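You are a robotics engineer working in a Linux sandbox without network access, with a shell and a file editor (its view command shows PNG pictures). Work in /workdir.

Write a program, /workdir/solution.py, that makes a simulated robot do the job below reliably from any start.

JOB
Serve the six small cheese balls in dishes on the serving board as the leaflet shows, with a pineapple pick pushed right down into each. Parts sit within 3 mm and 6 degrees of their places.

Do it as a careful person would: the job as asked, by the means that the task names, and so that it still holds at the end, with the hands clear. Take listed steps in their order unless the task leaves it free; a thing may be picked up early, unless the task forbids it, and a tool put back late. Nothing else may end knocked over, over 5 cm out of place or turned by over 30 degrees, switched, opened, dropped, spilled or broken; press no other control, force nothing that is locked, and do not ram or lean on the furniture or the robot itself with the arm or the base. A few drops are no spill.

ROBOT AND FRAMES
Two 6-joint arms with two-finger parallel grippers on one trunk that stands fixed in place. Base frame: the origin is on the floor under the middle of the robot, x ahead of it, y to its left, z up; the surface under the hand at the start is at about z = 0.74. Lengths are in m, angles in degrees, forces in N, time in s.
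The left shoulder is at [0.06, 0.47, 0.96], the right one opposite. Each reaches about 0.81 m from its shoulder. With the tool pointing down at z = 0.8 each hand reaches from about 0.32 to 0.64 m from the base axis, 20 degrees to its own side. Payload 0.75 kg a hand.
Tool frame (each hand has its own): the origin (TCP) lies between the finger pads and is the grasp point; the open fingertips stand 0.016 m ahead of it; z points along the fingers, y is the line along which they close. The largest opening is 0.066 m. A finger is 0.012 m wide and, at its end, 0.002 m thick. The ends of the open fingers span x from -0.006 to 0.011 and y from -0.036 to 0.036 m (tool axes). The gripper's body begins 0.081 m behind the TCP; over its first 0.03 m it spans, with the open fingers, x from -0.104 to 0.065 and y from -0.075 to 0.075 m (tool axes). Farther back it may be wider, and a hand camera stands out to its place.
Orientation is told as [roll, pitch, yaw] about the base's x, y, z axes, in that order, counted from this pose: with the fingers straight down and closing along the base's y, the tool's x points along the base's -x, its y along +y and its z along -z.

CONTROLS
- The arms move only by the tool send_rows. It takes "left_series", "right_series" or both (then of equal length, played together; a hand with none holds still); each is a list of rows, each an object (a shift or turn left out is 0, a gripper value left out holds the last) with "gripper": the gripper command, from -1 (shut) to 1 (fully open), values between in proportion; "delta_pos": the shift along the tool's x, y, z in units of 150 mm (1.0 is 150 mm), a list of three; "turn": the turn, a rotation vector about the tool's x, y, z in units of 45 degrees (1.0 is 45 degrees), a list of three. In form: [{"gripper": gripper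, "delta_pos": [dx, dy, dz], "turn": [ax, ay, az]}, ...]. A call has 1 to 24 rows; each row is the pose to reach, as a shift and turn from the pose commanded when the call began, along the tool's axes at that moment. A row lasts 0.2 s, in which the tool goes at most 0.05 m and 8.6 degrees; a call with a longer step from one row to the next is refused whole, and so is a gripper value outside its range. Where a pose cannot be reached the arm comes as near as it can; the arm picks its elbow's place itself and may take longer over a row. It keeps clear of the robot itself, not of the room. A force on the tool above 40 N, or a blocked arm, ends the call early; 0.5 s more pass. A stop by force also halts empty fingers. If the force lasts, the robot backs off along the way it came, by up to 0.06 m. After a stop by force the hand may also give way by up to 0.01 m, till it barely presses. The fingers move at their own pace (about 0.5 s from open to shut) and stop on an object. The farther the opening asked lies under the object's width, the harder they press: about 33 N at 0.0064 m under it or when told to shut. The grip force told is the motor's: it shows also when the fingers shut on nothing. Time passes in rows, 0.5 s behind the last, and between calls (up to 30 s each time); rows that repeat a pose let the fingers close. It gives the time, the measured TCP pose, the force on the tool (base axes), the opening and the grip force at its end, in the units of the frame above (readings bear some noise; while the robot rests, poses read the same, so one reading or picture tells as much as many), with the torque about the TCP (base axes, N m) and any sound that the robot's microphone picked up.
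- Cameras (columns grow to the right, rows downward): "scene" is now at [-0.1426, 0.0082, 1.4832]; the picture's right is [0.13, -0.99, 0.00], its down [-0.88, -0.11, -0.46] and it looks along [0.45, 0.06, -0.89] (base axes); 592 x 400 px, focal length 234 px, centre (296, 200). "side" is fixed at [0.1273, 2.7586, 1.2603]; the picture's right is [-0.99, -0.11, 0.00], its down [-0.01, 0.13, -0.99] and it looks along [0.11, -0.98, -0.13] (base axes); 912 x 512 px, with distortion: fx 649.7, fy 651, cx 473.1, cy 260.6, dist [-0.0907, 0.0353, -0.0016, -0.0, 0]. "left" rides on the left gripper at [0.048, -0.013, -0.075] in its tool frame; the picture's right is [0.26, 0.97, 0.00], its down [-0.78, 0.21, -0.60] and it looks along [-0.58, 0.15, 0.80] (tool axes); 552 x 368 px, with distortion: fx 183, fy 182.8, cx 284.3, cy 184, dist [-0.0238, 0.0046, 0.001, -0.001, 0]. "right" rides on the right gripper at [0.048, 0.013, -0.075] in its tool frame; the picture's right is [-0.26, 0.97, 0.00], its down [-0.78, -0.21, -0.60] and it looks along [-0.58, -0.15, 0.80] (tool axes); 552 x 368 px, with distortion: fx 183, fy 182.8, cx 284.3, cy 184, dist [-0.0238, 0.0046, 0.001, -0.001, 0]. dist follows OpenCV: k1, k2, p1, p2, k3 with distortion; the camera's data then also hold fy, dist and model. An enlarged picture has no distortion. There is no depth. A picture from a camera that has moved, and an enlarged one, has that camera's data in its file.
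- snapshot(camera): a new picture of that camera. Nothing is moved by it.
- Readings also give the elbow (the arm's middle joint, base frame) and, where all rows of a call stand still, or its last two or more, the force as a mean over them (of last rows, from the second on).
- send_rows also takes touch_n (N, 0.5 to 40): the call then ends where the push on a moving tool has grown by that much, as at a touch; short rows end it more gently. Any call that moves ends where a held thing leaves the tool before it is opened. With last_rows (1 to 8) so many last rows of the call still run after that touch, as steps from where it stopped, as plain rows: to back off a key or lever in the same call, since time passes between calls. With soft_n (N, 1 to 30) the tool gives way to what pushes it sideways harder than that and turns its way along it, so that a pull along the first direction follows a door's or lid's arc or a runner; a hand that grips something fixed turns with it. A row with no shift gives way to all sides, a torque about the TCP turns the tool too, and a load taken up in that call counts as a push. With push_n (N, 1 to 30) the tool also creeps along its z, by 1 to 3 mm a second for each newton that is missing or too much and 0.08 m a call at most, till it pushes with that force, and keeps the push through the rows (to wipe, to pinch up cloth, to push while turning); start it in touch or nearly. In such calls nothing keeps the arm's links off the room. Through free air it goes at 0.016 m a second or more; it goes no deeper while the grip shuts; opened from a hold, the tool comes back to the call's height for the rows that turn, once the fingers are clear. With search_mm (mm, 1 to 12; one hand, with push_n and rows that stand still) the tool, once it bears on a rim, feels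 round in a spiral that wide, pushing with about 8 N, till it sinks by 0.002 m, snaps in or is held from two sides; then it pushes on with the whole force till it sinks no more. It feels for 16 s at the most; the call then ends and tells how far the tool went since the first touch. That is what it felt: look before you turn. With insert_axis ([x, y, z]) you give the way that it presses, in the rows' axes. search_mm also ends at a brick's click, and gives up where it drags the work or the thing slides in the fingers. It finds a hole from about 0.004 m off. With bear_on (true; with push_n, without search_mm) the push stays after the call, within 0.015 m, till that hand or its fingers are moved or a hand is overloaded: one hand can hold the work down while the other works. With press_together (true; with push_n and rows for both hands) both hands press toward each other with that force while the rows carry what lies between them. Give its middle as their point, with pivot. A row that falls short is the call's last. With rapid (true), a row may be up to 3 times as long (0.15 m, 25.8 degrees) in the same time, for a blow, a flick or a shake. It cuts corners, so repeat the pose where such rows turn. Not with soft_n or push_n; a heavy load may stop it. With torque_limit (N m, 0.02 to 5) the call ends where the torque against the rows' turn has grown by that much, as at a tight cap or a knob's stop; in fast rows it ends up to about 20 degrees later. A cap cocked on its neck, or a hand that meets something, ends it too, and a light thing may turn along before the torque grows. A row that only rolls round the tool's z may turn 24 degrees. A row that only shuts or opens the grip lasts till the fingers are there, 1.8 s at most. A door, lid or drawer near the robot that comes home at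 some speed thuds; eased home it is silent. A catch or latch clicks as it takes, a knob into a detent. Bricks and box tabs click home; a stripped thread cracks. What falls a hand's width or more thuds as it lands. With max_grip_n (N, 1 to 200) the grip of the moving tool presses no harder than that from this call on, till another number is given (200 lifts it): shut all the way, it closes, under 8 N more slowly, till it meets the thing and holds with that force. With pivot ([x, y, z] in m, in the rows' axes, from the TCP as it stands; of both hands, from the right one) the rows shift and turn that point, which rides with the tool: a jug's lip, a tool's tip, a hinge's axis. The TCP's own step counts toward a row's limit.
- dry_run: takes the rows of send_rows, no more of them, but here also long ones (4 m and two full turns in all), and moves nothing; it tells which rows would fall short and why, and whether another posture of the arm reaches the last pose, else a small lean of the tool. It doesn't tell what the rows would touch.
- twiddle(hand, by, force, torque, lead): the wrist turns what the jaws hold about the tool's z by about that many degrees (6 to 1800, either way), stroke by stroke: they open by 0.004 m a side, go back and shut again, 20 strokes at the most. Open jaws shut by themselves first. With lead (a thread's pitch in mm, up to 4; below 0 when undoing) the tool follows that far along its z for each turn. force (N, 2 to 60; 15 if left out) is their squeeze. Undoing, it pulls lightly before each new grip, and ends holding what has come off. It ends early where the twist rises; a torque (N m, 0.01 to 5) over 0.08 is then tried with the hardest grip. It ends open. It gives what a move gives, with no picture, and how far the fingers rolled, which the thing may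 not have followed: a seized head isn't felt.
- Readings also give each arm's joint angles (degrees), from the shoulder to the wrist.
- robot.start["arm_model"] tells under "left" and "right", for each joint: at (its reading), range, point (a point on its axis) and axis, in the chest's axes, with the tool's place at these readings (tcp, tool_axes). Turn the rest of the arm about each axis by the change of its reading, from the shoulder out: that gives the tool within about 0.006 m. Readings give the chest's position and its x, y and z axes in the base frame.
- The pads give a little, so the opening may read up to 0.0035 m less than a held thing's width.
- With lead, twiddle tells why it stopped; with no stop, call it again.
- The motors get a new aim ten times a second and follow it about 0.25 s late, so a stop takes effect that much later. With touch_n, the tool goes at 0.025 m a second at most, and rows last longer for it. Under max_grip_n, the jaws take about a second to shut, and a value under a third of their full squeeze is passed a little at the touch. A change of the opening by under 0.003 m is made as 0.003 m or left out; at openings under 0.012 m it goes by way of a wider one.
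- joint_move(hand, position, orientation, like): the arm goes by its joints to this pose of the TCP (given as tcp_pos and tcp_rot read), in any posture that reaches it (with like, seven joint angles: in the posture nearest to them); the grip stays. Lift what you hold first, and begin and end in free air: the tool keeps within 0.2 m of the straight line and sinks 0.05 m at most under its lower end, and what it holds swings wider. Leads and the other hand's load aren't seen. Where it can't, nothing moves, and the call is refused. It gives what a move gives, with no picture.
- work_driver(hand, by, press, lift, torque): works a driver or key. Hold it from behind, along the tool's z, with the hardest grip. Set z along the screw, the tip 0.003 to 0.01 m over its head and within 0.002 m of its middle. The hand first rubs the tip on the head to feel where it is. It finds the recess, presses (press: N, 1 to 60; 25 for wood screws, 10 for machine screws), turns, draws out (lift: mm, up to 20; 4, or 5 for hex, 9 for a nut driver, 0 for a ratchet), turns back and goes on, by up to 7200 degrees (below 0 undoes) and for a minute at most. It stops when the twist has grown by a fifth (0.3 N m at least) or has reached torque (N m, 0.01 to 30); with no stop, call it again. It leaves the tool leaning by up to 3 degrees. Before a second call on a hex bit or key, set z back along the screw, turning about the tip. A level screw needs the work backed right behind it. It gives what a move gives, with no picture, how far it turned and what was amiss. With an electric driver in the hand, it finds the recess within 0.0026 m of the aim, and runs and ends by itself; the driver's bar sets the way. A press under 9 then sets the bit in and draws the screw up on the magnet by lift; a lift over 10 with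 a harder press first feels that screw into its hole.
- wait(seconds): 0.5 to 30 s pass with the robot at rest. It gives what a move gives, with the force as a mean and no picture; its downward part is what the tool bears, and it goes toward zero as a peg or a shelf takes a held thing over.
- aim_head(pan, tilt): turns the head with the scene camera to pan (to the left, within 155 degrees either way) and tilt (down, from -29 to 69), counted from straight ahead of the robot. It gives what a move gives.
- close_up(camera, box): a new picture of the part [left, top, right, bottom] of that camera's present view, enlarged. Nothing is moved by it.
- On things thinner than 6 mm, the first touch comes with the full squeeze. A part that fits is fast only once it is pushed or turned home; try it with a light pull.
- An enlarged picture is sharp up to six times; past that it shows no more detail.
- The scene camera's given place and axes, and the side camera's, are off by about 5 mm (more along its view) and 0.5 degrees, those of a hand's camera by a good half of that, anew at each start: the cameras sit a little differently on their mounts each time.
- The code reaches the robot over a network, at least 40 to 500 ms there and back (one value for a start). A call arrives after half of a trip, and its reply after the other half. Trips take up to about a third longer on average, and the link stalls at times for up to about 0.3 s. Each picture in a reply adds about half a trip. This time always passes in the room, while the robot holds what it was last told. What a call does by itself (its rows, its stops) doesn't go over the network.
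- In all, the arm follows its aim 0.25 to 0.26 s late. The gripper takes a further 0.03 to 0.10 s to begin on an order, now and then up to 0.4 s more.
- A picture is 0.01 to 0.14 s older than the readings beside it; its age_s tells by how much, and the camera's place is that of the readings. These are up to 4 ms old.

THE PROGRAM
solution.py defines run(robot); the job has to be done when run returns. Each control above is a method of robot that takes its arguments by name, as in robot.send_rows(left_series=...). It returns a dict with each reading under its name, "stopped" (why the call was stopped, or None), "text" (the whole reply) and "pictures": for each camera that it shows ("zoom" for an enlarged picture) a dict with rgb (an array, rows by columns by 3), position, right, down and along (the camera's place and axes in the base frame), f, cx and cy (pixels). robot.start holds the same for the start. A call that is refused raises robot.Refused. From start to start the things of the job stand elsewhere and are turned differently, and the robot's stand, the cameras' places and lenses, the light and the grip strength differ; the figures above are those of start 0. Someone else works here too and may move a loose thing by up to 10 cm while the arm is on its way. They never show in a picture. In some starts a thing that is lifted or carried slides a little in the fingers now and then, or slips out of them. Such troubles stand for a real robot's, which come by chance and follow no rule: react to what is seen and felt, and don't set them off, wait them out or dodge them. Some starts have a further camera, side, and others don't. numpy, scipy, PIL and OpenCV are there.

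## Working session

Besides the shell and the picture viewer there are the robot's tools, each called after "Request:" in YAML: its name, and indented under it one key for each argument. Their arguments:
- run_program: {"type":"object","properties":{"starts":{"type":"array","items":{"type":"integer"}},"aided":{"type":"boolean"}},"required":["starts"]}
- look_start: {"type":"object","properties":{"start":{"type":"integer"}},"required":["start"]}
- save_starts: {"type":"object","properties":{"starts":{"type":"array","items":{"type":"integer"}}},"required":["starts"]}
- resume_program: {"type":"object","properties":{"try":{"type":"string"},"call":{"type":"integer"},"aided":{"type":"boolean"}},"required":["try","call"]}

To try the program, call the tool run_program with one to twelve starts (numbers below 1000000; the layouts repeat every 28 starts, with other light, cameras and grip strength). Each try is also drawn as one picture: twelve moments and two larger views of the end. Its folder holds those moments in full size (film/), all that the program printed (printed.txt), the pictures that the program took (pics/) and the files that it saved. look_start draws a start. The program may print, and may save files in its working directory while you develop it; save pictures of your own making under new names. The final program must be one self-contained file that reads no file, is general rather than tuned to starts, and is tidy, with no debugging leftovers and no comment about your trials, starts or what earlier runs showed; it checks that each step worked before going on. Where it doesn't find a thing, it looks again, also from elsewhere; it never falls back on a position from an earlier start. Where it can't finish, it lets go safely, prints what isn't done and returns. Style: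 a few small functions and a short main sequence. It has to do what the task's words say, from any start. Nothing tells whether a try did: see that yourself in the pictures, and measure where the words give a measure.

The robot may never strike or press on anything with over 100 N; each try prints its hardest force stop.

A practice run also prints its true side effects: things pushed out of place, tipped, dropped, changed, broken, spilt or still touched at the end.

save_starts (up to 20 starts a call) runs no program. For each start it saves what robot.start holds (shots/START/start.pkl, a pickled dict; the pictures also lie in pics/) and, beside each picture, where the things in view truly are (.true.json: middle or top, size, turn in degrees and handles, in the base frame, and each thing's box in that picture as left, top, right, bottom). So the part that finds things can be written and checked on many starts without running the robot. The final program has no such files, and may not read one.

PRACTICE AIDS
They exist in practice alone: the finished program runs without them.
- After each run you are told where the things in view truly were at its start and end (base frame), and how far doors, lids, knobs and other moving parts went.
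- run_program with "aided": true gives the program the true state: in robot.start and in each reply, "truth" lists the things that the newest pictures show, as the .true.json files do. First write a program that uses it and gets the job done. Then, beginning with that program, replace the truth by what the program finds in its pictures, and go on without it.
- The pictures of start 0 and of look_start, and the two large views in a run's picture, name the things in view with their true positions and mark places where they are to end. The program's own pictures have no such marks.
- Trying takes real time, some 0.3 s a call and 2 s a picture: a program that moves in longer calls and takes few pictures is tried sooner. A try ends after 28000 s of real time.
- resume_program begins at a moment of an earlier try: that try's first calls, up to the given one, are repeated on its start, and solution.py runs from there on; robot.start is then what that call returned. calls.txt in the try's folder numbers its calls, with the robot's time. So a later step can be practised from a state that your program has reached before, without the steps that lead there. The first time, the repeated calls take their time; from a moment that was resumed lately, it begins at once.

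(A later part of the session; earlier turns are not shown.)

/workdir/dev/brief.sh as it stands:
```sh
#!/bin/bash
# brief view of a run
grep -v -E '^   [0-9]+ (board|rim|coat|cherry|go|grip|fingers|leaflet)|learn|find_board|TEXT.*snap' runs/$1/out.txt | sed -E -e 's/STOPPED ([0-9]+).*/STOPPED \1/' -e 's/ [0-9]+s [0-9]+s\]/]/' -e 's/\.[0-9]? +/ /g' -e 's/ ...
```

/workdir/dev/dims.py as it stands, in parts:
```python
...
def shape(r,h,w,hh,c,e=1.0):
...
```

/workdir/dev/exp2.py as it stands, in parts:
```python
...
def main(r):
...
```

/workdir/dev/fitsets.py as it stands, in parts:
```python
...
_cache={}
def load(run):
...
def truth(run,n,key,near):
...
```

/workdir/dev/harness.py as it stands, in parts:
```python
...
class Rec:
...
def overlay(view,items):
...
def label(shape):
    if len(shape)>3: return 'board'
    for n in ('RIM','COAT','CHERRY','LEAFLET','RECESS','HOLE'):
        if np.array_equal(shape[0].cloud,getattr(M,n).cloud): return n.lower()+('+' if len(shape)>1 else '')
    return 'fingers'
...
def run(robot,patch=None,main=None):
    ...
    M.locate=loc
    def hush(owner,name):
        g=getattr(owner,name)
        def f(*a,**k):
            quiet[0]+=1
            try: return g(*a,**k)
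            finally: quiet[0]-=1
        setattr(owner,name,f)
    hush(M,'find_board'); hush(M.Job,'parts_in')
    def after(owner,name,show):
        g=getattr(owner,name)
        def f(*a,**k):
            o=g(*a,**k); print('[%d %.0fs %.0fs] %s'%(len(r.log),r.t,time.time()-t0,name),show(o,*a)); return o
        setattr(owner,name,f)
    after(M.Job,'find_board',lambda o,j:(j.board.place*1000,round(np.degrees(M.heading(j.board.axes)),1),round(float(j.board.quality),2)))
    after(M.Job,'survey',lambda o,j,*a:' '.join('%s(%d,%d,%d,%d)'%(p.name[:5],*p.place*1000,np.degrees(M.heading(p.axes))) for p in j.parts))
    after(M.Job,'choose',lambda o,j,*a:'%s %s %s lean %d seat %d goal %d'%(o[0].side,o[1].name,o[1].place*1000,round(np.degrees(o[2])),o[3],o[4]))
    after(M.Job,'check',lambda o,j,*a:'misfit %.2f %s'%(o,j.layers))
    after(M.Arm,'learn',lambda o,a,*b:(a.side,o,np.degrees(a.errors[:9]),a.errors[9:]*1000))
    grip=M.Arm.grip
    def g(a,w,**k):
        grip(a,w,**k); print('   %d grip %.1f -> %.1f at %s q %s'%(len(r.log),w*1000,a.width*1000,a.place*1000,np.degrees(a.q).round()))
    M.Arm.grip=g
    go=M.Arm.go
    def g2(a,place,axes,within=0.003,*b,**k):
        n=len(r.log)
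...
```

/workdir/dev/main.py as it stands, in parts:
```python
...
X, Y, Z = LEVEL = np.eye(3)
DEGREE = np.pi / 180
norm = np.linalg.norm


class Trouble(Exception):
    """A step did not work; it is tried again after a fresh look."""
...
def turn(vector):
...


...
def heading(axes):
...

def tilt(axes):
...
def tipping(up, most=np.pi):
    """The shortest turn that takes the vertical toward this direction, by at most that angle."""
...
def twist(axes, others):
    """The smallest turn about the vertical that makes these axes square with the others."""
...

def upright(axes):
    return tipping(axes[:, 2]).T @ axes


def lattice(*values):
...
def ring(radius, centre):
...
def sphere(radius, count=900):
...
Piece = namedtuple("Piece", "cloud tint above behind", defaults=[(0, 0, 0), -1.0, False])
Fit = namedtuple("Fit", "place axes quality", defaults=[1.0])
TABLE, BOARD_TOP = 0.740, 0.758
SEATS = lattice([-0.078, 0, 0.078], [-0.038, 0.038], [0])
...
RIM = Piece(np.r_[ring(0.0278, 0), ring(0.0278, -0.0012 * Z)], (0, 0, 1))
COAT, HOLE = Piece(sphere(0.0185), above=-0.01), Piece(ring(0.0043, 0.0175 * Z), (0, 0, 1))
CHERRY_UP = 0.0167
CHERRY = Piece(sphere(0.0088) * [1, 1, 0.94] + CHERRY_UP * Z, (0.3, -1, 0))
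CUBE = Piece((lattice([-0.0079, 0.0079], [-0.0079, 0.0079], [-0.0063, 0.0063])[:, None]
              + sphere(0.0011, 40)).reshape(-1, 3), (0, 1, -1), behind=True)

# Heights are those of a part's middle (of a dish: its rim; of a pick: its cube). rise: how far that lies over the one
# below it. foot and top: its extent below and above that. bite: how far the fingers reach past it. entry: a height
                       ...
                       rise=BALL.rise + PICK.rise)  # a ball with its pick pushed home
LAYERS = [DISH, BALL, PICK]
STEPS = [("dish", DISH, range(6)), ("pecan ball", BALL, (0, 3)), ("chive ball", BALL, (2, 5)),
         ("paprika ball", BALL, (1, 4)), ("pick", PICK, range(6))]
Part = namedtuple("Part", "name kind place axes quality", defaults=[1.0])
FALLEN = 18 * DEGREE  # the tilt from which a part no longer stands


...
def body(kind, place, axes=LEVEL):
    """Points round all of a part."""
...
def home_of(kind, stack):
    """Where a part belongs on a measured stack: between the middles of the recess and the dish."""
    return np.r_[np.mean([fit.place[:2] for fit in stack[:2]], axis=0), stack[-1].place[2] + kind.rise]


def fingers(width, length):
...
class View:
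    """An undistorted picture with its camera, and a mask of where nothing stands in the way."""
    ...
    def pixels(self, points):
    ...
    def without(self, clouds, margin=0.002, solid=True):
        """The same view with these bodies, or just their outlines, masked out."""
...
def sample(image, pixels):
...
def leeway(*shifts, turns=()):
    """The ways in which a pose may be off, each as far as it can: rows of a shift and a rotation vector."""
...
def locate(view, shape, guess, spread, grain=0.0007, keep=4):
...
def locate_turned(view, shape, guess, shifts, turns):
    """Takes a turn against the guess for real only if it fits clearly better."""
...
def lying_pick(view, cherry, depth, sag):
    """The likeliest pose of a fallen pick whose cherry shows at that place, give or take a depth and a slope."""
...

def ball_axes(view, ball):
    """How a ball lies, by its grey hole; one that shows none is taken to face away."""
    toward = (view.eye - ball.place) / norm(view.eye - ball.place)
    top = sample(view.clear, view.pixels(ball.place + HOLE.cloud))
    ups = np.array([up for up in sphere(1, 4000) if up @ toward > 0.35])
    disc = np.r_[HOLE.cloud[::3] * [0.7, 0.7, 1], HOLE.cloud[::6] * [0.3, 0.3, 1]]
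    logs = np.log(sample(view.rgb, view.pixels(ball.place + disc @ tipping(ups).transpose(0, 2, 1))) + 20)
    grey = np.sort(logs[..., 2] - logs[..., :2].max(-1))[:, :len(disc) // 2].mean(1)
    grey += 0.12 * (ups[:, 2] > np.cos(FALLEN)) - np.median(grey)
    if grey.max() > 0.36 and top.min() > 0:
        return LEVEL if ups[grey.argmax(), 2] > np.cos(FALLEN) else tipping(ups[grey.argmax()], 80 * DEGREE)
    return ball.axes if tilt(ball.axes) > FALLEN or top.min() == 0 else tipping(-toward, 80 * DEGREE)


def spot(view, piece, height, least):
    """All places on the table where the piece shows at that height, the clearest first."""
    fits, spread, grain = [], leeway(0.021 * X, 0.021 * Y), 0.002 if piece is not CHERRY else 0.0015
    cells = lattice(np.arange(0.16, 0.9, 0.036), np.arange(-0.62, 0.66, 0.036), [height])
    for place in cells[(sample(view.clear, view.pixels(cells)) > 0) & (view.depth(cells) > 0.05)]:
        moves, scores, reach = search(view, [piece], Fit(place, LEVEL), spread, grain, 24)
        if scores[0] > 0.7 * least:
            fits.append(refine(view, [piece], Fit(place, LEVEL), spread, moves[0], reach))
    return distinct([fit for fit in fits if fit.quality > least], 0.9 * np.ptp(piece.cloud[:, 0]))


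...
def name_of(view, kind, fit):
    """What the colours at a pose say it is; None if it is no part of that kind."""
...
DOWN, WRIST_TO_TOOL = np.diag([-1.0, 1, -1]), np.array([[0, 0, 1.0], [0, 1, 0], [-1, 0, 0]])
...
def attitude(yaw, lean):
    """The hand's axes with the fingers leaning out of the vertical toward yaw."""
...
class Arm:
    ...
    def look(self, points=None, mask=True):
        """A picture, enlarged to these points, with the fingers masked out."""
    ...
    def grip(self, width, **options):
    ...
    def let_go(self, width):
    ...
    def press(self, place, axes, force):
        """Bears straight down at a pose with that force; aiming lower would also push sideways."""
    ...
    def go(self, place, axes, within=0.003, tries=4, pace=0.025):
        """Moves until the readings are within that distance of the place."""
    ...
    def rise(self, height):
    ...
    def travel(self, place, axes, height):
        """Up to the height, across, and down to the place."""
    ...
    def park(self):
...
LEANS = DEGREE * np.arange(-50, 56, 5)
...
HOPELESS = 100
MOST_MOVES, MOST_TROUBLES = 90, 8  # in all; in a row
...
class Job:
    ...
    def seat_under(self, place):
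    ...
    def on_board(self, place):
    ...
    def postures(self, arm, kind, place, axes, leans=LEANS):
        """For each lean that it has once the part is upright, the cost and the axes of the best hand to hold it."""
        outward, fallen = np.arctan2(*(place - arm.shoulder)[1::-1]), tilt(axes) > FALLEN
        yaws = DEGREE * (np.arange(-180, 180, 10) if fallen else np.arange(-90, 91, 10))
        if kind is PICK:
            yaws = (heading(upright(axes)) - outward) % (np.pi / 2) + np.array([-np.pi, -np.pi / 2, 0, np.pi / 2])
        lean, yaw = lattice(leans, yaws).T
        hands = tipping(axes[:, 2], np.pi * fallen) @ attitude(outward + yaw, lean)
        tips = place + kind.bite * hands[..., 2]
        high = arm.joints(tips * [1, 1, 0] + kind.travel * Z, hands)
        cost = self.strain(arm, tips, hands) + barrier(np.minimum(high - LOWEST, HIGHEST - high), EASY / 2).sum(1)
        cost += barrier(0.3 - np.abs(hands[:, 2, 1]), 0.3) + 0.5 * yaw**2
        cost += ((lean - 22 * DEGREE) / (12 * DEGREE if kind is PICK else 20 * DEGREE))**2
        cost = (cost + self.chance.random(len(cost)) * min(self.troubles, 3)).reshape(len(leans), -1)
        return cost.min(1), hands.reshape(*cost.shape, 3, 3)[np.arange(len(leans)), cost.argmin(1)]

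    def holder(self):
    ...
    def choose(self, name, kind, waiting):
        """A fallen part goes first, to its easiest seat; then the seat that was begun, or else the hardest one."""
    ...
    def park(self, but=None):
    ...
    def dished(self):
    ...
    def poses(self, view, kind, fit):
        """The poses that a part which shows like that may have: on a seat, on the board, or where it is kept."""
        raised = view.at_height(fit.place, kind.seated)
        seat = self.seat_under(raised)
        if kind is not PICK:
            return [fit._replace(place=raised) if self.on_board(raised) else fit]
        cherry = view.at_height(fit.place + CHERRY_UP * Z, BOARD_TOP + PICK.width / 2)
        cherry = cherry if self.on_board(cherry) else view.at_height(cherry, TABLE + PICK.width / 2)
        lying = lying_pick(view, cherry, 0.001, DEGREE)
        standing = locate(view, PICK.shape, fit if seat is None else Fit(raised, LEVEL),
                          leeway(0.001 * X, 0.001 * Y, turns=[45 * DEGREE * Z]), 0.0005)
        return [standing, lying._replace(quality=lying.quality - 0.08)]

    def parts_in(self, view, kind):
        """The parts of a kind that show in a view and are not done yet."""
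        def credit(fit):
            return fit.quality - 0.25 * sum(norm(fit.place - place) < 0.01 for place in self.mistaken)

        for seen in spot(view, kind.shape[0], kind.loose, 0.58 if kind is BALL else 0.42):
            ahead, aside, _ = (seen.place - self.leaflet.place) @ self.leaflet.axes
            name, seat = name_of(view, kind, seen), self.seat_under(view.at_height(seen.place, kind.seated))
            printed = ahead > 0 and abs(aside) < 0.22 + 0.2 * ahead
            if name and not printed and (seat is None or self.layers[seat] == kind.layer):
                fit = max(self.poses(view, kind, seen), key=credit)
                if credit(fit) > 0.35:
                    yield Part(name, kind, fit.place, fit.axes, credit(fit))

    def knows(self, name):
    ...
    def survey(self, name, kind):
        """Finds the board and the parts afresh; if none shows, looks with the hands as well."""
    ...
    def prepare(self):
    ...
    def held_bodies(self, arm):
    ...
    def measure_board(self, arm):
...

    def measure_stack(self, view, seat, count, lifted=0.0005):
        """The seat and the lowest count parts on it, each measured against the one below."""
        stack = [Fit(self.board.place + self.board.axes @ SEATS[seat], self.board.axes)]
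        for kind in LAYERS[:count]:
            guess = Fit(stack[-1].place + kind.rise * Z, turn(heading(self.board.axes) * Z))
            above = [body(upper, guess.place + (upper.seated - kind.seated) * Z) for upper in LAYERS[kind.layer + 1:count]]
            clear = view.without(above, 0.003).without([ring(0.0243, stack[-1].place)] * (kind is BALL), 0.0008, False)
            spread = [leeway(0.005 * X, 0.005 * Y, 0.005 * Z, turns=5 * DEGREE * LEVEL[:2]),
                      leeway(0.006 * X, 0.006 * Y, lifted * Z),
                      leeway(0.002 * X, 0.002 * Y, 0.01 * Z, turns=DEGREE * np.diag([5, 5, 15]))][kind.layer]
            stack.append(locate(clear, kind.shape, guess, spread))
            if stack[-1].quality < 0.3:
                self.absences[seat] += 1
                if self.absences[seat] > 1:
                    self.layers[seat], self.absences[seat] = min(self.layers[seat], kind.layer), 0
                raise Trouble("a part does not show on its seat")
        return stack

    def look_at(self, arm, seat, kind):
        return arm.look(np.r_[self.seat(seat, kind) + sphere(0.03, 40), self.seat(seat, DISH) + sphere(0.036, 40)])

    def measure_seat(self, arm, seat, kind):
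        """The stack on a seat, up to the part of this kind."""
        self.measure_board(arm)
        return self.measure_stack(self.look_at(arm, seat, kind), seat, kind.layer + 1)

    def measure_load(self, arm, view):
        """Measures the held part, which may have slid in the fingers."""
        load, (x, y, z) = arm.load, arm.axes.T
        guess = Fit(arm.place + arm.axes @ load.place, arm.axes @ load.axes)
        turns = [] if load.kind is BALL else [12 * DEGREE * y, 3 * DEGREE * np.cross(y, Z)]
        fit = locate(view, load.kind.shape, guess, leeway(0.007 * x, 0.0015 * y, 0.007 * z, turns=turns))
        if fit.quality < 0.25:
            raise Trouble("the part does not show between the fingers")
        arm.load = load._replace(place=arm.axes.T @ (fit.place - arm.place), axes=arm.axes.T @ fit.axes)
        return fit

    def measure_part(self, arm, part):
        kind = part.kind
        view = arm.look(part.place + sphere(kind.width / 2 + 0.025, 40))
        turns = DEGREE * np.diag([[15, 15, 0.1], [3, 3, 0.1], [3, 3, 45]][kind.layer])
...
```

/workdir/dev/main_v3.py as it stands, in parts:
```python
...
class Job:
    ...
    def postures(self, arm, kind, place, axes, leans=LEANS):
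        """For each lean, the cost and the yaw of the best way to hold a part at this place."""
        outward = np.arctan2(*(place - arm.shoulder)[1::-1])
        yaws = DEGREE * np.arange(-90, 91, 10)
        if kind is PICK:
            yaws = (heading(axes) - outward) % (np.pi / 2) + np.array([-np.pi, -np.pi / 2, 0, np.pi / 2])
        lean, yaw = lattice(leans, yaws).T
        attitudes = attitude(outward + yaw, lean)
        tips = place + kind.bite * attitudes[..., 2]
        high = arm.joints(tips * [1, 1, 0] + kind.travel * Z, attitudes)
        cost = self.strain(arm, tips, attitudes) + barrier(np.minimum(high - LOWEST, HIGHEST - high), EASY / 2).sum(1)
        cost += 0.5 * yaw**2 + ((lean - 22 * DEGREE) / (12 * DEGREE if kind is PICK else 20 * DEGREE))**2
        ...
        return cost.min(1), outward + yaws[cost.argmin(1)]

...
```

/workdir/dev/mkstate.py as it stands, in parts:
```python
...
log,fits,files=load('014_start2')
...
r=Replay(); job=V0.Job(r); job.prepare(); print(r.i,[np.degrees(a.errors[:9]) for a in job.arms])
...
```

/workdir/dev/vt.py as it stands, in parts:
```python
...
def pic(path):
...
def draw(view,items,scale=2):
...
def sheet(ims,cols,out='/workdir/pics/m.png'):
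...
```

```bash
cd /workdir; python3 - <<'E'
p='dev/main.py'; s=open(p).read()
def rep(a,b,n=1):
    global s
    assert s.count(a)==n,(s.count(a),a)
    s=s.replace(a,b)
def between(a,b,new):
    global s
    i=s.index(a); j=s.index(b,i) if b else len(s); s=s[:i]+new+s[j:]

between('# Heights are those of','LAYERS = [','''# loose, seated: the height of a part's middle (of a dish: its rim; of a pick: its cube) where it is kept and where it
# belongs. foot, top: its extent below and above that. bite: how far the fingers reach past it. entry: a height over
# the seat at which the part is still free. travel: the fingertips' height on the way.
Kind = namedtuple("Kind", "layer shape width opening release squeeze bite loose seated foot top entry travel")
DISH = Kind(0, [RIM], width=0.055, opening=0.066, release=0.066, squeeze=8, bite=0.009,
            loose=0.758, seated=0.769, foot=0.018, top=0.0, entry=0.012, travel=0.805)
BALL = Kind(1, [COAT, HOLE], width=0.037, opening=0.048, release=0.041, squeeze=4, bite=0.003,
            loose=0.761, seated=0.774, foot=0.015, top=0.018, entry=0.008, travel=0.825)
PICK = Kind(2, [CHERRY, CUBE], width=0.018, opening=0.034, release=0.034, squeeze=15, bite=0.003,
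            loose=0.768, seated=0.798, foot=0.023, top=0.038, entry=0.022, travel=0.875)
SPIKED = PICK._replace(shape=[CHERRY, CUBE, Piece(COAT.cloud - 0.024 * Z, above=-0.034, behind=True)])  # with its ball
''')
rep('''FALLEN = 18 * DEGREE  # the tilt from which a part no longer stands
''','')
rep('''DEGREE = np.pi / 180
''','''DEGREE = np.pi / 180
FALLEN = 18 * DEGREE  # the tilt from which a part no longer stands
''')
rep('''def upright(axes):
    return tipping(axes[:, 2]).T @ axes
''','''def fall(axes, least=FALLEN):
    """The turn by which these axes have tipped over; none if it is less than that."""
    return tipping(axes[:, 2]) if tilt(axes) > least else LEVEL


def squaring(axes, others):
    """The turn about the vertical that makes these axes square with the others, once those stand upright."""
    return turn(twist(axes, fall(others, 0).T @ others) * Z)
''')
rep('''    return np.r_[np.mean([fit.place[:2] for fit in stack[:2]], axis=0), stack[-1].place[2] + kind.rise]
''','''    base = stack[0].place[2] - BOARD_TOP if kind is DISH else stack[1].place[2] - DISH.seated
    return np.r_[np.mean([fit.place[:2] for fit in stack[:2]], axis=0), base + kind.seated]
''')
between('def ball_axes(','def spot(view','''def ball_axes(view, centre, before=LEVEL):
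    """How a ball lies, by its grey hole; if that does not show though the top does, it faces away."""
    toward = (view.eye - centre) / norm(view.eye - centre)
    ups = np.array([up for up in sphere(1, 4000) if up @ toward > 0.35])
    disc = np.r_[HOLE.cloud[::3] * [0.7, 0.7, 1], HOLE.cloud[::6] * [0.3, 0.3, 1]]
    logs = np.log(sample(view.rgb, view.pixels(centre + disc @ tipping(ups).transpose(0, 2, 1))) + 20)
    grey = np.sort(logs[..., 2] - logs[..., :2].max(-1))[:, :len(disc) // 2].mean(1)
    grey += 0.12 * (ups[:, 2] > np.cos(FALLEN)) - np.median(grey)
    shown = grey.max() > 0.36
    if not sample(view.clear, view.pixels(centre + disc)).all() or not shown and tilt(before) > FALLEN:
        return before
    return fall(tipping(ups[grey.argmax()] if shown else -toward, 80 * DEGREE))


''')
rep('''        outward, fallen = np.arctan2(*(place - arm.shoulder)[1::-1]), tilt(axes) > FALLEN
        yaws = DEGREE * (np.arange(-180, 180, 10) if fallen else np.arange(-90, 91, 10))
        if kind is PICK:
            yaws = (heading(upright(axes)) - outward) % (np.pi / 2) + np.array([-np.pi, -np.pi / 2, 0, np.pi / 2])
        lean, yaw = lattice(leans, yaws).T
        hands = tipping(axes[:, 2], np.pi * fallen) @ attitude(outward + yaw, lean)
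''','''        outward = np.arctan2(*(place - arm.shoulder)[1::-1])
        yaws = DEGREE * (np.arange(-180, 180, 10) if tilt(axes) > FALLEN else np.arange(-90, 91, 10))
        if kind is PICK:
            yaws = (heading(fall(axes).T @ axes) - outward) % (np.pi / 2) + np.array([-np.pi, -np.pi / 2, 0, np.pi / 2])
        lean, yaw = lattice(leans, yaws).T
        hands = fall(axes) @ attitude(outward + yaw, lean)
''')
rep('''def squaring(axes, others):
    """The turn about the vertical that makes these axes square with the others, once those stand upright."""
    return turn(twist(axes, fall(others, 0).T @ others) * Z)
''','')
rep('''    return tipping(axes[:, 2]) if tilt(axes) > least else LEVEL




''','''    return tipping(axes[:, 2]) if tilt(axes) > least else LEVEL


''')
rep('''        seat = self.seat_under(raised)
        if kind is not PICK:
            return [fit._replace(place=raised) if self.on_board(raised) else fit]
''','''        if kind is not PICK:
            return [fit._replace(place=raised) if self.on_board(raised) else fit]
''')
rep('fit if seat is None else Fit(raised, LEVEL),','fit if self.seat_under(raised) is None else Fit(raised, LEVEL),')

between('    def measure_stack(self',None,'''    def measure_stack(self, view, seat, count, lifted=0.0005):
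        """The seat and the lowest count parts on it, each measured against the one below."""
        stack, sunk = [Fit(self.board.place + self.board.axes @ SEATS[seat], self.board.axes)], BOARD_TOP
        for kind in [DISH, SPIKED] if count == len(LAYERS) and seat in self.snapped else LAYERS[:count]:
            base, sunk = stack[-1].place - sunk * Z, kind.seated
            guess = Fit(base + kind.seated * Z, turn(heading(self.board.axes) * Z))
            clear = view.without([body(upper, base + upper.seated * Z) for upper in LAYERS[kind.layer + 1:count]], 0.003)
            if kind is DISH:
                fit = locate_turned(clear, kind.shape, guess, 0.005 * LEVEL, 15 * DEGREE * LEVEL[:2])
            else:
                shifts = np.diag([0.002, 0.002, 0.01] if kind is PICK else [0.006, 0.006, lifted])
                spread = leeway(*shifts, turns=[] if kind is BALL else DEGREE * np.diag([5, 5, 15]))
                fit = locate(clear.without([ring(0.0243, stack[1].place)], 0.0008, False), kind.shape, guess, spread)
            if fit.quality < 0.3:
                self.absences[seat] += 1
                if self.absences[seat] > 1:
                    self.reopen(seat, kind.layer)
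                raise Trouble("a part does not show on its seat")
            stack.append(fit)
        return stack

    def look_at(self, arm, seat, kind):
        return arm.look(np.r_[self.seat(seat, kind) + sphere(0.03, 40), self.seat(seat, DISH) + sphere(0.036, 40)])

    def measure_seat(self, arm, seat, kind, axes=LEVEL):
        """The stack on a seat, up to the part of this kind, which had those axes before."""
        self.measure_board(arm)
        view = self.look_at(arm, seat, kind)
        *stack, top = self.measure_stack(view, seat, kind.layer + 1)
        return stack + [top._replace(axes=ball_axes(view, top.place, axes)) if kind is BALL else top]

    def measure_load(self, arm, view):
        """Measures the held part, which may have slid in the fingers."""
        load, (x, y, z) = arm.load, arm.axes.T
        guess = Fit(arm.place + arm.axes @ load.place, arm.axes @ load.axes)
        shifts, turns = [0.007 * x, 0.0015 * y, 0.007 * z], [15 * DEGREE * y, 5 * DEGREE * np.cross(y, Z)]
        if load.kind is BALL:
            fit = locate(view, BALL.shape, guess, leeway(*shifts))
        else:
            fit = locate_turned(view, load.kind.shape, guess, shifts, turns)
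        if fit.quality < 0.25:
            raise Trouble("the part does not show between the fingers")
        arm.load = load._replace(place=arm.axes.T @ (fit.place - arm.place), axes=arm.axes.T @ fit.axes)
        return fit

    def measure_part(self, arm, part):
        """Measures a part that is not in a dish."""
        kind, shifts = part.kind, np.diag([0.003, 0.003, 0.005])
        if self.on_board(part.place):
            self.measure_board(arm)
        view = arm.look(part.place + sphere(kind.width / 2 + 0.025, 40))
        guess = part if kind is PICK else Fit(part.place, LEVEL)
        fit = locate(view, kind.shape[:1], guess, leeway(0.016 * X, 0.016 * Y, 0.008 * Z), 0.0015)
        if kind is DISH:
            fit = locate_turned(view, DISH.shape, fit, shifts, 20 * DEGREE * LEVEL[:2])
        elif kind is BALL:
            fit = locate(view, BALL.shape, fit, leeway(*shifts))
            fit = fit._replace(axes=ball_axes(view, fit.place, part.axes))
        elif tilt(part.axes) > FALLEN:
            fit = lying_pick(view, fit.place + CHERRY_UP * fit.axes[:, 2], 0.01, 20 * DEGREE)
        else:
            fit = locate(view, PICK.shape, fit, leeway(*shifts, turns=DEGREE * np.diag([3, 3, 45])))
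        if fit.quality < (0.5 if kind is PICK else 0.35) or name_of(view, kind, fit) != part.name:
            raise Trouble(f"the {part.name} is not where it was seen")
        return fit

    def misfit(self, arm, seat, kind):
        """How far the part on a seat is from sitting well, as a share of what is allowed."""
        *stack, part = self.measure_seat(arm, seat, kind)
        aside = max(norm((part.place - fit.place)[:2]) for fit in stack[:2])
        high = part.place[2] - home_of(kind, stack)[2]
        askew = max(tilt(part.axes), (kind is PICK) * abs(twist(part.axes, self.board.axes)))
        unclear = (kind is DISH) * 2 * (1 - part.quality)
        return max(aside / (0.0045 if kind is DISH else 0.003), high / 0.004, askew / (6 * DEGREE), unclear)

    # ------------------------------------------------------------ handling

    def hover(self, arm, kind, place, axes, lean, height):
        """Brings the hand over a place, in the best posture with this lean."""
        (cost,), (hand,) = self.postures(arm, kind, place, axes, [lean])
        if cost > HOPELESS:
            raise Trouble("the place is out of reach")
        self.park(but=arm)
        arm.travel(place + kind.bite * hand[:, 2] + height * Z, hand, kind.travel)
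        return hand

    def examine(self, arm, part, lean):
        """Measures a part from above, with open fingers; gives it, last, with the stack under it."""
        seat = self.seat_under(part.place)
        self.hover(arm, part.kind, part.place, part.axes, lean, 0.06)
        arm.grip(part.kind.opening)
        self.mistaken.append(part.place)
        if seat is None or part.kind is DISH:
            stack = [self.measure_part(arm, part)]
        else:
            stack = self.measure_seat(arm, seat, part.kind, part.axes)
        self.mistaken.pop()
        return stack

    def above_floor(self, kind, tips, hand):
        """These fingertips, raised as far as the board or a dish's rim under them asks."""
        ends = tips + np.outer([-1, 1], (kind.opening / 2 + 0.002) * hand[:, 1])
        rim = any(norm((self.seat(k, DISH) - ends)[:, :2], axis=1).min() < 0.03 for k in self.dished())
        floor = self.board.place[2] + 0.0015 + 0.01 * rim if self.on_board(tips) else TABLE + 0.002
        return np.r_[tips[:2], max(tips[2], floor + 0.005 * norm(hand[:2, 2]))]

    def grasp(self, arm, part, seen):
        """Closes the fingers on a part that has been measured; gives its pose between them."""
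        kind, hand, fallen = part.kind, fall(part.axes).T @ arm.axes, fall(seen.axes)
        hand = fallen @ turn((kind is PICK) * twist(hand @ DOWN, fallen.T @ seen.axes) * Z) @ hand
        tips = self.above_floor(kind, seen.place + kind.bite * hand[:, 2], hand)
        arm.go(tips + (kind.top + 0.014) * Z, hand, within=0.002)
        arm.go(tips, hand, within=0.0012, tries=3, pace=0.012)
        arm.grip(0.001, max_grip_n=kind.squeeze)
        if abs(arm.width - kind.width + 0.0005) > 0.003:
            self.mistaken.append(part.place)
            raise Trouble(f"the fingers missed the {part.name}")
        across, tipped = arm.axes[:, 1], fall(seen.axes, 6 * DEGREE)
        return Fit(seen.place - across * ((seen.place - arm.place) @ across),
                   tipped @ turn(heading(tipped.T @ arm.axes @ DOWN) * Z))

    def lift(self, arm, part, held, lean):
        self.parts = [other for other in self.parts if other is not part]
        arm.load = part._replace(place=arm.axes.T @ (held.place - arm.place), axes=arm.axes.T @ held.axes)
        arm.lean, arm.source = lean, (arm.place, arm.axes)
        arm.rise(arm.place[2] + part.kind.foot + 0.01)

    def aim(self, arm, seat):
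        """Holds the load upright and square over a seat; gives it, last, with the stack under it."""
        kind = arm.load.kind
        hand = self.hover(arm, kind, self.seat(seat, kind), self.board.axes, arm.lean, kind.travel - kind.seated + 0.005)
        self.measure_board(arm)
        goal = self.seat(seat, kind)
        for _ in range(3):
            arm.go(goal + 0.04 * Z - hand @ arm.load.place, hand)
            view = arm.look(np.r_[goal + sphere(0.036, 40) - 0.015 * kind.layer * Z, arm.place + sphere(0.033, 40)])
            held = self.measure_load(arm, view)
            spin = np.cross(held.axes[:, 2], Z) + (kind is PICK) * twist(held.axes, self.board.axes) * Z
            if norm(spin) < 3 * DEGREE:
                break
            hand = turn(spin) @ arm.axes
        view = view.without(self.held_bodies(arm))
        stack = self.measure_stack(view, seat, kind.layer)
        if tilt(ball_axes(view, stack[-1].place) if kind is PICK else stack[-1].axes) > 8 * DEGREE:
            self.reopen(seat, kind.layer - 1)
            raise Trouble("the part below has tipped")
        return stack + [held]

    def insert(self, arm, seat, tips, hand):
        """Lowers the point of the held pick into the hole of the ball."""
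        before = arm.load
        arm.step(tips - 0.016 * Z, hand, pace=0.006)
        self.measure_load(arm, self.look_at(arm, seat, PICK))
        slid = norm(arm.load.place - before.place - PICK.foot * (arm.load.axes - before.axes)[:, 2])
        if arm.place[2] > tips[2] - 0.011 or slid > 0.006:
            raise Trouble("the pick misses the hole")
        arm.load = None

    def put(self, arm, seat, final):
        """Lowers the held part onto a seat; a pick is pushed home only on its final one."""
        part, (*stack, held) = arm.load, self.aim(arm, seat)
        kind, hand, offset = part.kind, arm.axes, held.place - arm.place
        home = home_of(kind, stack)
        mouth = np.r_[stack[-1].place[:2], home[2]] if kind is PICK else home
        start = mouth + (kind.entry - kind.foot) * Z + kind.foot * held.axes[:, 2] - offset
        arm.go(start, hand, within=0.0016 if kind is BALL else 0.0011, tries=5, pace=0.012)
        if kind is PICK:
            self.insert(arm, seat, start, hand)
        if final:
            self.finish(arm, kind, seat, stack, home - offset, hand)
        else:
            arm.go(mouth - offset + 0.002 * Z, hand, within=0.0015, pace=0.006)
        arm.let_go(kind.release)
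        self.parts.insert(0, part._replace(place=self.seat(seat, kind), axes=self.board.axes))

    def push_home(self, arm, seat, tips, hand):
        """Pushes the pick in the fingers down, harder and harder, until it snaps into the ball."""
        arm.go(tips + 0.002 * Z, hand, within=0.0012, tries=2, pace=0.006)
        for force in (3, 6, 10, 15, 20, 25):
            if seat in self.snapped or arm.place[2] < tips[2] - 0.004:
                break
            if 2 * force > PICK.squeeze:
                arm.grip(0.001, max_grip_n=2 * force)
            arm.press(tips + 0.001 * Z, hand, force)
        arm.step(tips + 0.001 * Z, hand, pace=0.006)

    def finish(self, arm, kind, seat, stack, tips, hand):
        """Brings the part in the fingers home; a ball, with its pick or without, is centred by a last look."""
        if kind is PICK and seat not in self.snapped:
            self.push_home(arm, seat, tips, hand)
        arm.go(self.above_floor(DISH, tips + 0.001 * Z, hand), hand, within=0.0014, pace=0.006)
        for _ in range(3 * (kind is BALL or seat in self.snapped)):
            _, dish, top = self.measure_stack(self.look_at(arm, seat, kind), seat, kind.layer + 1, lifted=0.004)
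            miss = home_of(kind, stack) - stack[1].place + dish.place - top.place + 0.0007 * Z
            if norm(miss * [1, 1, 0.7]) < 0.0012:
                break
            arm.go(arm.place + miss, hand, within=0.0008, tries=3, pace=0.006)

    def adjust(self, arm, kind, seat, stack, held):
        """Sets the ball or the pick in the fingers right without lifting it off its seat."""
        spin = turn((kind is PICK) * twist(held.axes, self.board.axes) * Z)
        self.finish(arm, kind, seat, stack, home_of(kind, stack) - spin @ (held.place - arm.place), spin @ arm.axes)
        arm.let_go(kind.release)

    def put_back(self, arm):
        """Returns the held part to where it was taken from."""
        kind, (place, axes) = arm.load.kind, arm.source
        self.park(but=arm)
        arm.travel(place + 0.03 * Z, axes, kind.travel)
        arm.go(place + 0.028 * Z, axes, within=0.001)
        arm.step(place + 0.002 * Z, axes, pace=0.006)
        arm.let_go(kind.opening)
        self.parts = []

    # ------------------------------------------------------------ the course of the job

    def check(self, arm, seat, kind):
        """Counts the part on a seat as done if it sits well; the more it took, the less is asked."""
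        misfit = self.misfit(arm, seat, kind)
        self.checks[seat, kind.layer] += 1
        tries = self.checks[seat, kind.layer]
        if misfit < min(0.65 + 0.05 * tries, 1) and (kind is not PICK or seat in self.snapped or tries > 2):
            self.layers[seat], self.troubles, self.absences[seat], self.goal = kind.layer + 1, 0, 0, None
            self.parts = [other for other in self.parts if self.seat_under(other.place) != seat]

    def reopen(self, seat, layer):
        """Counts the parts on a seat from this layer up as not done."""
        self.layers[seat], self.absences[seat] = min(self.layers[seat], max(layer, 0)), 0

    def next_step(self):
        """The first step of the leaflet that is not done, with its open seats."""
        for name, kind, seats in STEPS:
            waiting = [seat for seat in seats if self.layers[seat] == kind.layer]
            if waiting:
                return name, kind, waiting

    def advance(self, name, kind, waiting):
        """Makes one move toward finishing a step; a part that lies otherwise than thought is planned for anew."""
        if self.holder() and self.holder().load.name != name:
            self.put_back(self.holder())
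        if not self.parts or not self.knows(name):
            self.survey(name, kind)
        _, arm, part, lean, seat, self.goal = self.choose(name, kind, waiting)
        if not arm.load:
            *stack, seen = self.examine(arm, part, lean)
            if seen.axes[:, 2] @ part.axes[:, 2] < np.cos(FALLEN):
                others = [other for other in self.parts if other is not part]
                self.parts = [part._replace(place=seen.place, axes=seen.axes)] + others
                return
            held = self.grasp(arm, part, seen)
            if stack and self.seat_under(part.place) == seat and tilt(seen.axes) < FALLEN:
                self.adjust(arm, kind, seat, stack, held)
            else:
                self.lift(arm, part, held, lean)
        if arm.load:
            self.put(arm, seat, seat == self.goal)
        if seat == self.goal:
            self.check(arm, seat, kind)

    def inspect(self, seat):
        """Looks at a finished seat once more; it is done only if it still sits well."""
        place = self.seat(seat, PICK)
        costs = {arm: self.postures(arm, PICK, place, self.board.axes)[0] + 3 * arm.parked for arm in self.arms}
        arm = min(costs, key=lambda arm: costs[arm].min())
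        self.reopen(seat, PICK.layer)
        self.hover(arm, PICK, place, self.board.axes, LEANS[costs[arm].argmin()], 0.055)
        if self.misfit(arm, seat, PICK) < 0.85:
            self.layers[seat] = len(LAYERS)

    def recover(self):
        """Gets the hands clear after a trouble; a part that keeps giving trouble is put back."""
        self.troubles, self.parts = self.troubles + 1, []
        for arm in self.arms:
            if arm.load and self.troubles % 3 == 0:
                self.put_back(arm)
            elif not arm.load and not arm.parked:
                arm.let_go(arm.width + 0.007)
        self.park()

    def attempt(self, action, *arguments):
        try:
            action(*arguments)
        except (Trouble, self.robot.Refused) as trouble:
            print("Trouble:", trouble)
            with suppress(Trouble, self.robot.Refused):
                self.recover()

    def serve(self):
        for _ in range(MOST_MOVES):
            step = self.next_step()
            if step and self.troubles <= MOST_TROUBLES:
                self.attempt(self.advance, *step)

    def review(self):
        """Work beside a finished seat may have shifted it."""
        if not self.next_step():
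            for seat in np.argsort([self.seat(k, DISH)[1] for k in range(len(SEATS))]):
                self.attempt(self.inspect, seat)

    def leave(self):
        """Ends with empty hands, out of the way."""
        if self.holder():
            self.attempt(self.put_back, self.holder())
        self.attempt(self.park)


def run(robot):
    job = Job(robot)
    if job.prepare():
        job.serve()
        job.review()
        job.serve()
    job.leave()
    step = job.next_step()
    print(f"Not done: {step[0]} on {len(step[2])} seats, and what follows." if step else "All six are served.")
''')
open(p,'w').write(s)
p='dev/harness.py'; s=open(p).read()
rep("""(o[0].side,o[1].name,o[1].place*1000,round(np.degrees(o[2])),o[3],o[4]))""","""(o[1].side,o[2].name+(' FALLEN%d'%np.degrees(M.tilt(o[2].axes)) if M.tilt(o[2].axes)>M.FALLEN and not o[1].load else ''),o[2].place*1000,round(np.degrees(o[3])),o[4],o[5]))""")
rep("""after(M.Job,'check',lambda o,j,*a:'misfit %.2f %s'%(o,j.layers))""","""after(M.Job,'misfit',lambda o,j,*a:'%.2f %s'%(o,j.layers))""")
rep("""    hush(M,'find_board'); hush(M.Job,'parts_in')
""","""    hush(M,'find_board'); hush(M.Job,'poses'); hush(M,'lying_pick')
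    lp=M.lying_pick
    def lp2(view,cherry,*a):
        f=lp(view,cherry,*a)
        if not quiet[0]:
            n=len(r.log); print('   %d lying q%.2f %s tilt %.0f az %.0f'%(n,f.quality,f.place*1000,np.degrees(M.tilt(f.axes)),np.degrees(np.arctan2(f.axes[1,2],f.axes[0,2]))))
            views.setdefault(n,[]).append((M.PICK.shape,f)); cv2.imwrite('fits/%04d.jpg'%n,overlay(view,views[n][-1:])[...,::-1])
        return f
    M.lying_pick=lp2
    ba=M.ball_axes
    def ba2(view,centre,*a):
        o=ba(view,centre,*a)
        if M.tilt(o)>0.1: print('   %d ball_axes tilt %.0f az %.0f'%(len(r.log),np.degrees(M.tilt(o)),np.degrees(np.arctan2(o[1,2],o[0,2]))))
        return o
    M.ball_axes=ba2
""")
rep("""    if len(shape)>3: return 'board'
""","""    if len(shape)>3: return 'board'
    if len(shape)==3: return 'cherry++'
""")
rep("""%(p.name[:5],*p.place*1000,np.degrees(M.heading(p.axes))) for""","""%(p.name[:5]+'_'*int(M.tilt(p.axes)>M.FALLEN),*p.place*1000,p.quality*100) for""")
open(p,'w').write(s)
E
sed -i 's/check misfit/misfit/' dev/brief.sh; awk 'length>120{print FILENAME": "FNR": "length}' dev/main.py; cd dev; python3 -c "import main"; cat layouts.py; cat mkstate.py
```

```text
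dev/main.py: 859: 121
dev/main.py: 877: 121
dev/main.py: 1001: 121
import json,glob,pickle,os,numpy as np
def layout(s):
    T={}
    for f in glob.glob(f'/workdir/shots/{s}/pics/*.true.json'):
        for t in json.load(open(f))['things']:
            T[(t['name'],tuple(t['centre']))]=t
    return list(T.values())
if __name__=='__main__':
  names=set()
  for s in range(28):
    L=layout(s); names|={(t['name'],tuple(t['size'])) for t in L}
    g=lambda n:[t for t in L if n in t['name']]
    b=g('serving board')[0]; a=np.radians(b['yaw']); c=np.array(b['centre'][:2])-0.03*np.array([np.cos(a),np.sin(a)])
    print(s,'B',c.round(2),b['yaw'],'D',' '.join('%d,%d'%(t['centre'][0]*100,t['centre'][1]*100) for t in sorted(g('dish'),key=lambda t:t['centre'])),'| balls',len(g('cheese ball')),np.mean([t['centre'][:2] for t in g('cheese ball')],0).round(2),'| picks',len(g('pineapple pick')),np.mean([t['centre'][:2] for t in g('pineapple pick')],0).round(2), [(t['name'][:8],t['centre'][:2],t['yaw']) for t in g('leaflet')])
  print(names)
from fitsets import *
import main_v0 as V0
log,fits,files=load('014_start2')
class Replay:
    def __init__(s):
        s.start=pickle.load(open('/workdir/shots/2/start.pkl','rb')); s.i=0
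    def __getattr__(s,n):
        def f(**k):
            m,kk,r=log[s.i]; s.i+=1; assert m==n,(s.i,m,n)
            if n=='close_up': r=dict(r,pictures={'zoom':pic(files[s.i])})
            return r
        return f
r=Replay(); job=V0.Job(r); job.prepare(); print(r.i,[np.degrees(a.errors[:9]) for a in job.arms])
def lens(v): return dict(rgb=np.zeros(v.rgb.shape,np.uint8),position=v.eye,right=v.axes[:,0],down=v.axes[:,1],along=v.axes[:,2],f=v.f,cx=v.centre[0]+.5,cy=v.centre[1]+.5)
st=dict(job=dict(board=M.Fit(*job.board),leaflet=M.Fit(*job.leaflet),lens=M.View(lens(job.lens)),layers=[2]*6,parts=None),
        arms=[dict(errors=a.errors,eye=a.eye,mount=a.mount,lens=M.View(lens(a.lens))) for a in job.arms])
pickle.dump(st,open('/workdir/dev/st14.pkl','wb'))
```

```bash
cd /workdir; python3 - <<'E'
p='dev/main.py'; s=open(p).read()
def rep(a,b,n=1):
    global s
    assert s.count(a)==n,(s.count(a),a)
    s=s.replace(a,b)
rep('''                if credit(fit) > 0.35:
''','''                if (credit(fit) if seat is None else fit.quality) > 0.35:
''')
open(p,'w').write(s)
E
cat > dev/t15.py <<'E'
from fitsets import *
import re,os
np.set_printoptions(suppress=True,precision=2,linewidth=170)
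runs=sorted(r for r in os.listdir('/workdir/runs') if r[:3] in('019','020') and r!='019_start19')
class J(M.Job):
    def __init__(s): s.absences=M.Counter(); s.layers=[0]*6; s.snapped=set(range(6))
D=[];S=[];B=[];t0=time.time()
for run in runs:
    log,fits,files=load(run)
    checks={int(m[1]) for m in re.finditer(r'\[(\d+) \S+ \S+\] check misfit (\S+)',open(f'/workdir/runs/{run}/out.txt').read())}
    board=None; by={}
    for f in fits:
        if f[1]=='board': board=f[-1]
        by.setdefault(f[0],[]).append((f,board))
    for n in sorted(checks):
        F={f[1]:f for f,b in by[n]}; v=view(run,n); j=J(); j.board=b=M.Fit(*by[n][0][1])
        k=M.norm(b.place+M.SEATS@b.axes.T-F['rim'][-1][0],axis=1).argmin(); count=3 if 'cherry+' in F else 2 if 'coat+' in F else 1
        try: st=j.measure_stack(v,k,count)
        except M.Trouble as e: print(run,n,e); continue
        td=truth(run,n,'dish',st[1].place); fw=-v.axes[:2,1]/M.norm(v.axes[:2,1]); R=np.array([fw,[-fw[1],fw[0]]])
        D.append((count,td['tilt'],np.degrees(M.tilt(st[1].axes)),st[1].quality,(st[1].place-st[0].place)[2]*1e3))
        if td['tilt']>3 or D[-1][2]>1 or st[1].quality<0.6 and count==1: print('dish',run,n,np.array(D[-1]))
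        if count>1:
            tl=truth(run,n,'ball',st[1].place); e=R@((st[2].place-st[1].place)[:2]-(np.array(tl['centre'])-td['centre'])[:2])*1e3
            if count==2:
                a=M.ball_axes(v,st[2].place); B.append((*e,st[2].quality))
                if M.tilt(a)>0.1 or tl['tilt']>5: print('ball',run,n,tl['tilt'],np.degrees(M.tilt(a)))
            else:
                tp=truth(run,n,'pine',st[2].place); near=M.norm(tp['centre']-st[2].place)<0.02
                S.append((*e,st[2].quality,np.degrees(M.tilt(st[2].axes)),(np.degrees(M.heading(st[2].axes))-tp['yaw']+45)%90-45 if near else np.nan))
                if M.norm(e)>1.6: print('spiked',run,n,np.array(S[-1]))
D,S,B=map(np.array,(D,S,B))
for c in (1,2,3): d=D[(D[:,0]==c)&(D[:,1]<3)]; print('dish',c,len(d),'q',np.sort(d[:,3])[[0,1,len(d)//2]],'z',d[:,4].mean().round(2),d[:,4].std().round(2))
print('ball',len(B),B.mean(0),B.std(0),B[:,2].min()); print('spiked',len(S),np.nanmean(S,0),np.nanstd(S,0),S[:,2].min(),S[:,3].max(),time.time()-t0)
E
cd dev; python3 t15.py
```

```text
spiked 019_start8 935 [-1.89  0.13  0.66  0.68   nan]
ball 020_start19 750 180 79.99999999979379
ball 020_start19 786 180 79.99999999980888
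ball 020_start19 818 180 79.99999999980176
spiked 020_start20 596 [-1.51 -1.38  0.74  1.14   nan]
dish 020_start7 134 [ 1.   12.   11.41  0.99 13.37]
dish 020_start7 178 [ 1.   12.   12.07  0.99 14.27]
dish 020_start7 201 [ 1.   13.   12.39  0.99 13.97]
dish 020_start7 227 [ 1.   17.   16.96  0.94 14.94]
dish 1 52 q [0.99 0.99 0.99] z 11.02 0.4
dish 2 78 q [0.9  0.91 0.92] z 10.82 0.47
dish 3 63 q [0.85 0.88 0.94] z 10.86 0.47
ball 78 [-0.31  0.04  0.71] [0.62 0.48 0.11] 0.4707852602005005
spiked 63 [-0.61 -0.07  0.77  0.83  0.38] [0.42 0.57 0.06 0.43 1.55] 0.6300187706947327 2.176703905473473 70.21276903152466
```

```bash
cd /workdir; sed -i 's/loose=0.768, seated=0.798,/loose=0.768, seated=0.7975,/; s/COAT.cloud - 0.024 \* Z, above=-0.034/COAT.cloud - 0.0237 * Z, above=-0.034/' dev/main.py
cat > dev/t16.py <<'E'
from fitsets import *
import re,os
np.set_printoptions(suppress=True,precision=2,linewidth=170)
runs=sorted(r for r in os.listdir('/workdir/runs') if r[:3] in('019','020') and r!='019_start19')
def score(view,centre):
    toward = (view.eye - centre) / M.norm(view.eye - centre)
    ups = np.array([up for up in M.sphere(1, 4000) if up @ toward > 0.35])
    disc = np.r_[M.HOLE.cloud[::3] * [0.7, 0.7, 1], M.HOLE.cloud[::6] * [0.3, 0.3, 1]]
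    logs = np.log(M.sample(view.rgb, view.pixels(centre + disc @ M.tipping(ups).transpose(0, 2, 1))) + 20)
    grey = np.sort(logs[..., 2] - logs[..., :2].max(-1))[:, :len(disc) // 2].mean(1); grey-=np.median(grey)
    top=ups[:,2]>np.cos(M.FALLEN); return grey[top].max(),grey[ups[:,2]<np.cos(.5)].max()
R={}
for run in runs:
    log,fits,files=load(run); by={}
    for f in fits: by.setdefault(f[0],{})[f[1]]=f
    for n,F in by.items():
        if 'coat+' not in F: continue
        p=F['coat+'][-1][0]
        if 'cherry+' in F and F['cherry+'][-1][0][2]>0.825: mode='aim'
        elif 'coat' in F: mode='tray'
        else: continue
        v=view(run,n)
        if mode=='aim': c=F['cherry+'][-1]; v=v.without([M.body(M.PICK,c[0],c[1])])
        t=truth(run,n,'ball',p); a=M.ball_axes(v,p); s=score(v,p); R.setdefault((mode,t['name'][:3]),[]).append(s)
        if M.tilt(a)>0.1 or t['tilt']>5: print(mode,run,n,t['name'],t['tilt'],np.degrees(M.tilt(a)).round(),np.array(s))
for k,a in R.items(): a=np.array(a); print(k,len(a),np.sort(a[:,0])[[0,1,2,len(a)//2]],np.sort(a[:,1])[-3:])
E
cd dev; python3 t16.py
cat > t17.py <<'E'
from fitsets import *
import re
np.set_printoptions(suppress=True,precision=1,linewidth=170)
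class J(M.Job):
    def __init__(s): s.mistaken=[]
run='020_start19'; log,fits,files=load(run)
j=J(); j.board=M.Fit(np.array([.3188,.0461,.758]),M.turn(np.radians(6.5)*M.Z)); j.leaflet=M.Fit(*[f for f in fits if f[1]=='leaflet'][0][-1])
ims=[]
for n in (882,883,884,895,901):
  for layers in ([2]*6,):
    j.layers=layers; v=M.View(pic(files[n])); t0=time.time(); P=list(j.parts_in(v,M.PICK))
    print(n,round(time.time()-t0,1))
    for p in P: print('   ',p.place*1e3,'tilt',np.degrees(M.tilt(p.axes)).round(),'az',np.degrees(np.arctan2(p.axes[1,2],p.axes[0,2])).round(),'q',round(float(p.quality),2),j.seat_under(p.place))
    if n in(882,884): ims.append(draw(v,[(M.PICK.shape,p) for p in P])[300:800,:900])
sheet(ims,2)
E
python3 t17.py
```

```text
tray 019_start8 306 chive cheese ball 0 80.0 [0.02 0.03]
aim 019_start8 631 chive cheese ball 0 47.0 [0.43 0.55]
aim 020_start19 640 pecan cheese ball 72 74.0 [0.25 0.46]
aim 020_start19 661 pecan cheese ball 72 74.0 [0.25 0.46]
aim 020_start19 698 pecan cheese ball 111 80.0 [0.01 0.65]
('tray', 'pec') 18 [0.38 0.4  0.41 0.44] [0.21 0.22 0.22]
('tray', 'chi') 19 [0.02 0.27 0.27 0.43] [0.27 0.28 0.31]
('tray', 'pap') 20 [0.95 0.96 0.96 0.98] [0.22 0.24 0.28]
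('aim', 'pec') 32 [0.01 0.25 0.25 0.42] [0.46 0.46 0.65]
('aim', 'pap') 17 [0.92 0.94 0.97 1.01] [0.25 0.26 0.31]
('aim', 'chi') 22 [0.33 0.35 0.37 0.43] [0.38 0.48 0.55]
882 2.1
    [239.6  75.4 797.5] tilt 0.0 az 0.0 q 0.66 1
    [401.6  17.8 797.5] tilt 0.0 az 0.0 q 0.69 4
    [393.5  93.5 797.5] tilt 0.0 az 0.0 q 0.6 5
    [301.2 -88.1 749. ] tilt 90.0 az 84.0 q 0.72 None
    [288.   -5.3 767. ] tilt 90.0 az -63.0 q 0.44 None
883 2.1
    [401.4  17.8 797.5] tilt 0.0 az 0.0 q 0.68 4
    [239.6  75.3 797.5] tilt 0.0 az 0.0 q 0.69 1
    [393.7  93.4 797.5] tilt 0.0 az 0.0 q 0.64 5
    [289.3  -7.4 767. ] tilt 90.0 az -49.0 q 0.42 None
884 1.8
    [401.4  17.9 797.5] tilt 0.0 az 0.0 q 0.7 4
    [301.2 -88.1 749. ] tilt 90.0 az 84.0 q 0.71 None
    [289.8  -5.8 767. ] tilt 90.0 az -66.0 q 0.55 None
895 6.2
    [294.3 -99.5 749. ] tilt 90.0 az 83.0 q 0.49 None
    [239.1  70.2 797.5] tilt 0.0 az 0.0 q 0.55 1
    [401.1   6.  797.5] tilt 0.0 az 0.0 q 0.49 4
    [235.3 -76.2 749. ] tilt 90.0 az -61.0 q 0.42 None
901 5.9
    [251.5  87.5 768. ] tilt 0.0 az 0.0 q 0.4 None
    [429.9  25.3 768. ] tilt 0.0 az 0.0 q 0.63 None
    [306.6  -6.1 767. ] tilt 90.0 az -65.0 q 0.54 None
    [257.9 -66.9 749. ] tilt 90.0 az -53.0 q 0.72 None
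    [318.4 -89.3 749. ] tilt 90.0 az 88.0 q 0.73 None
```

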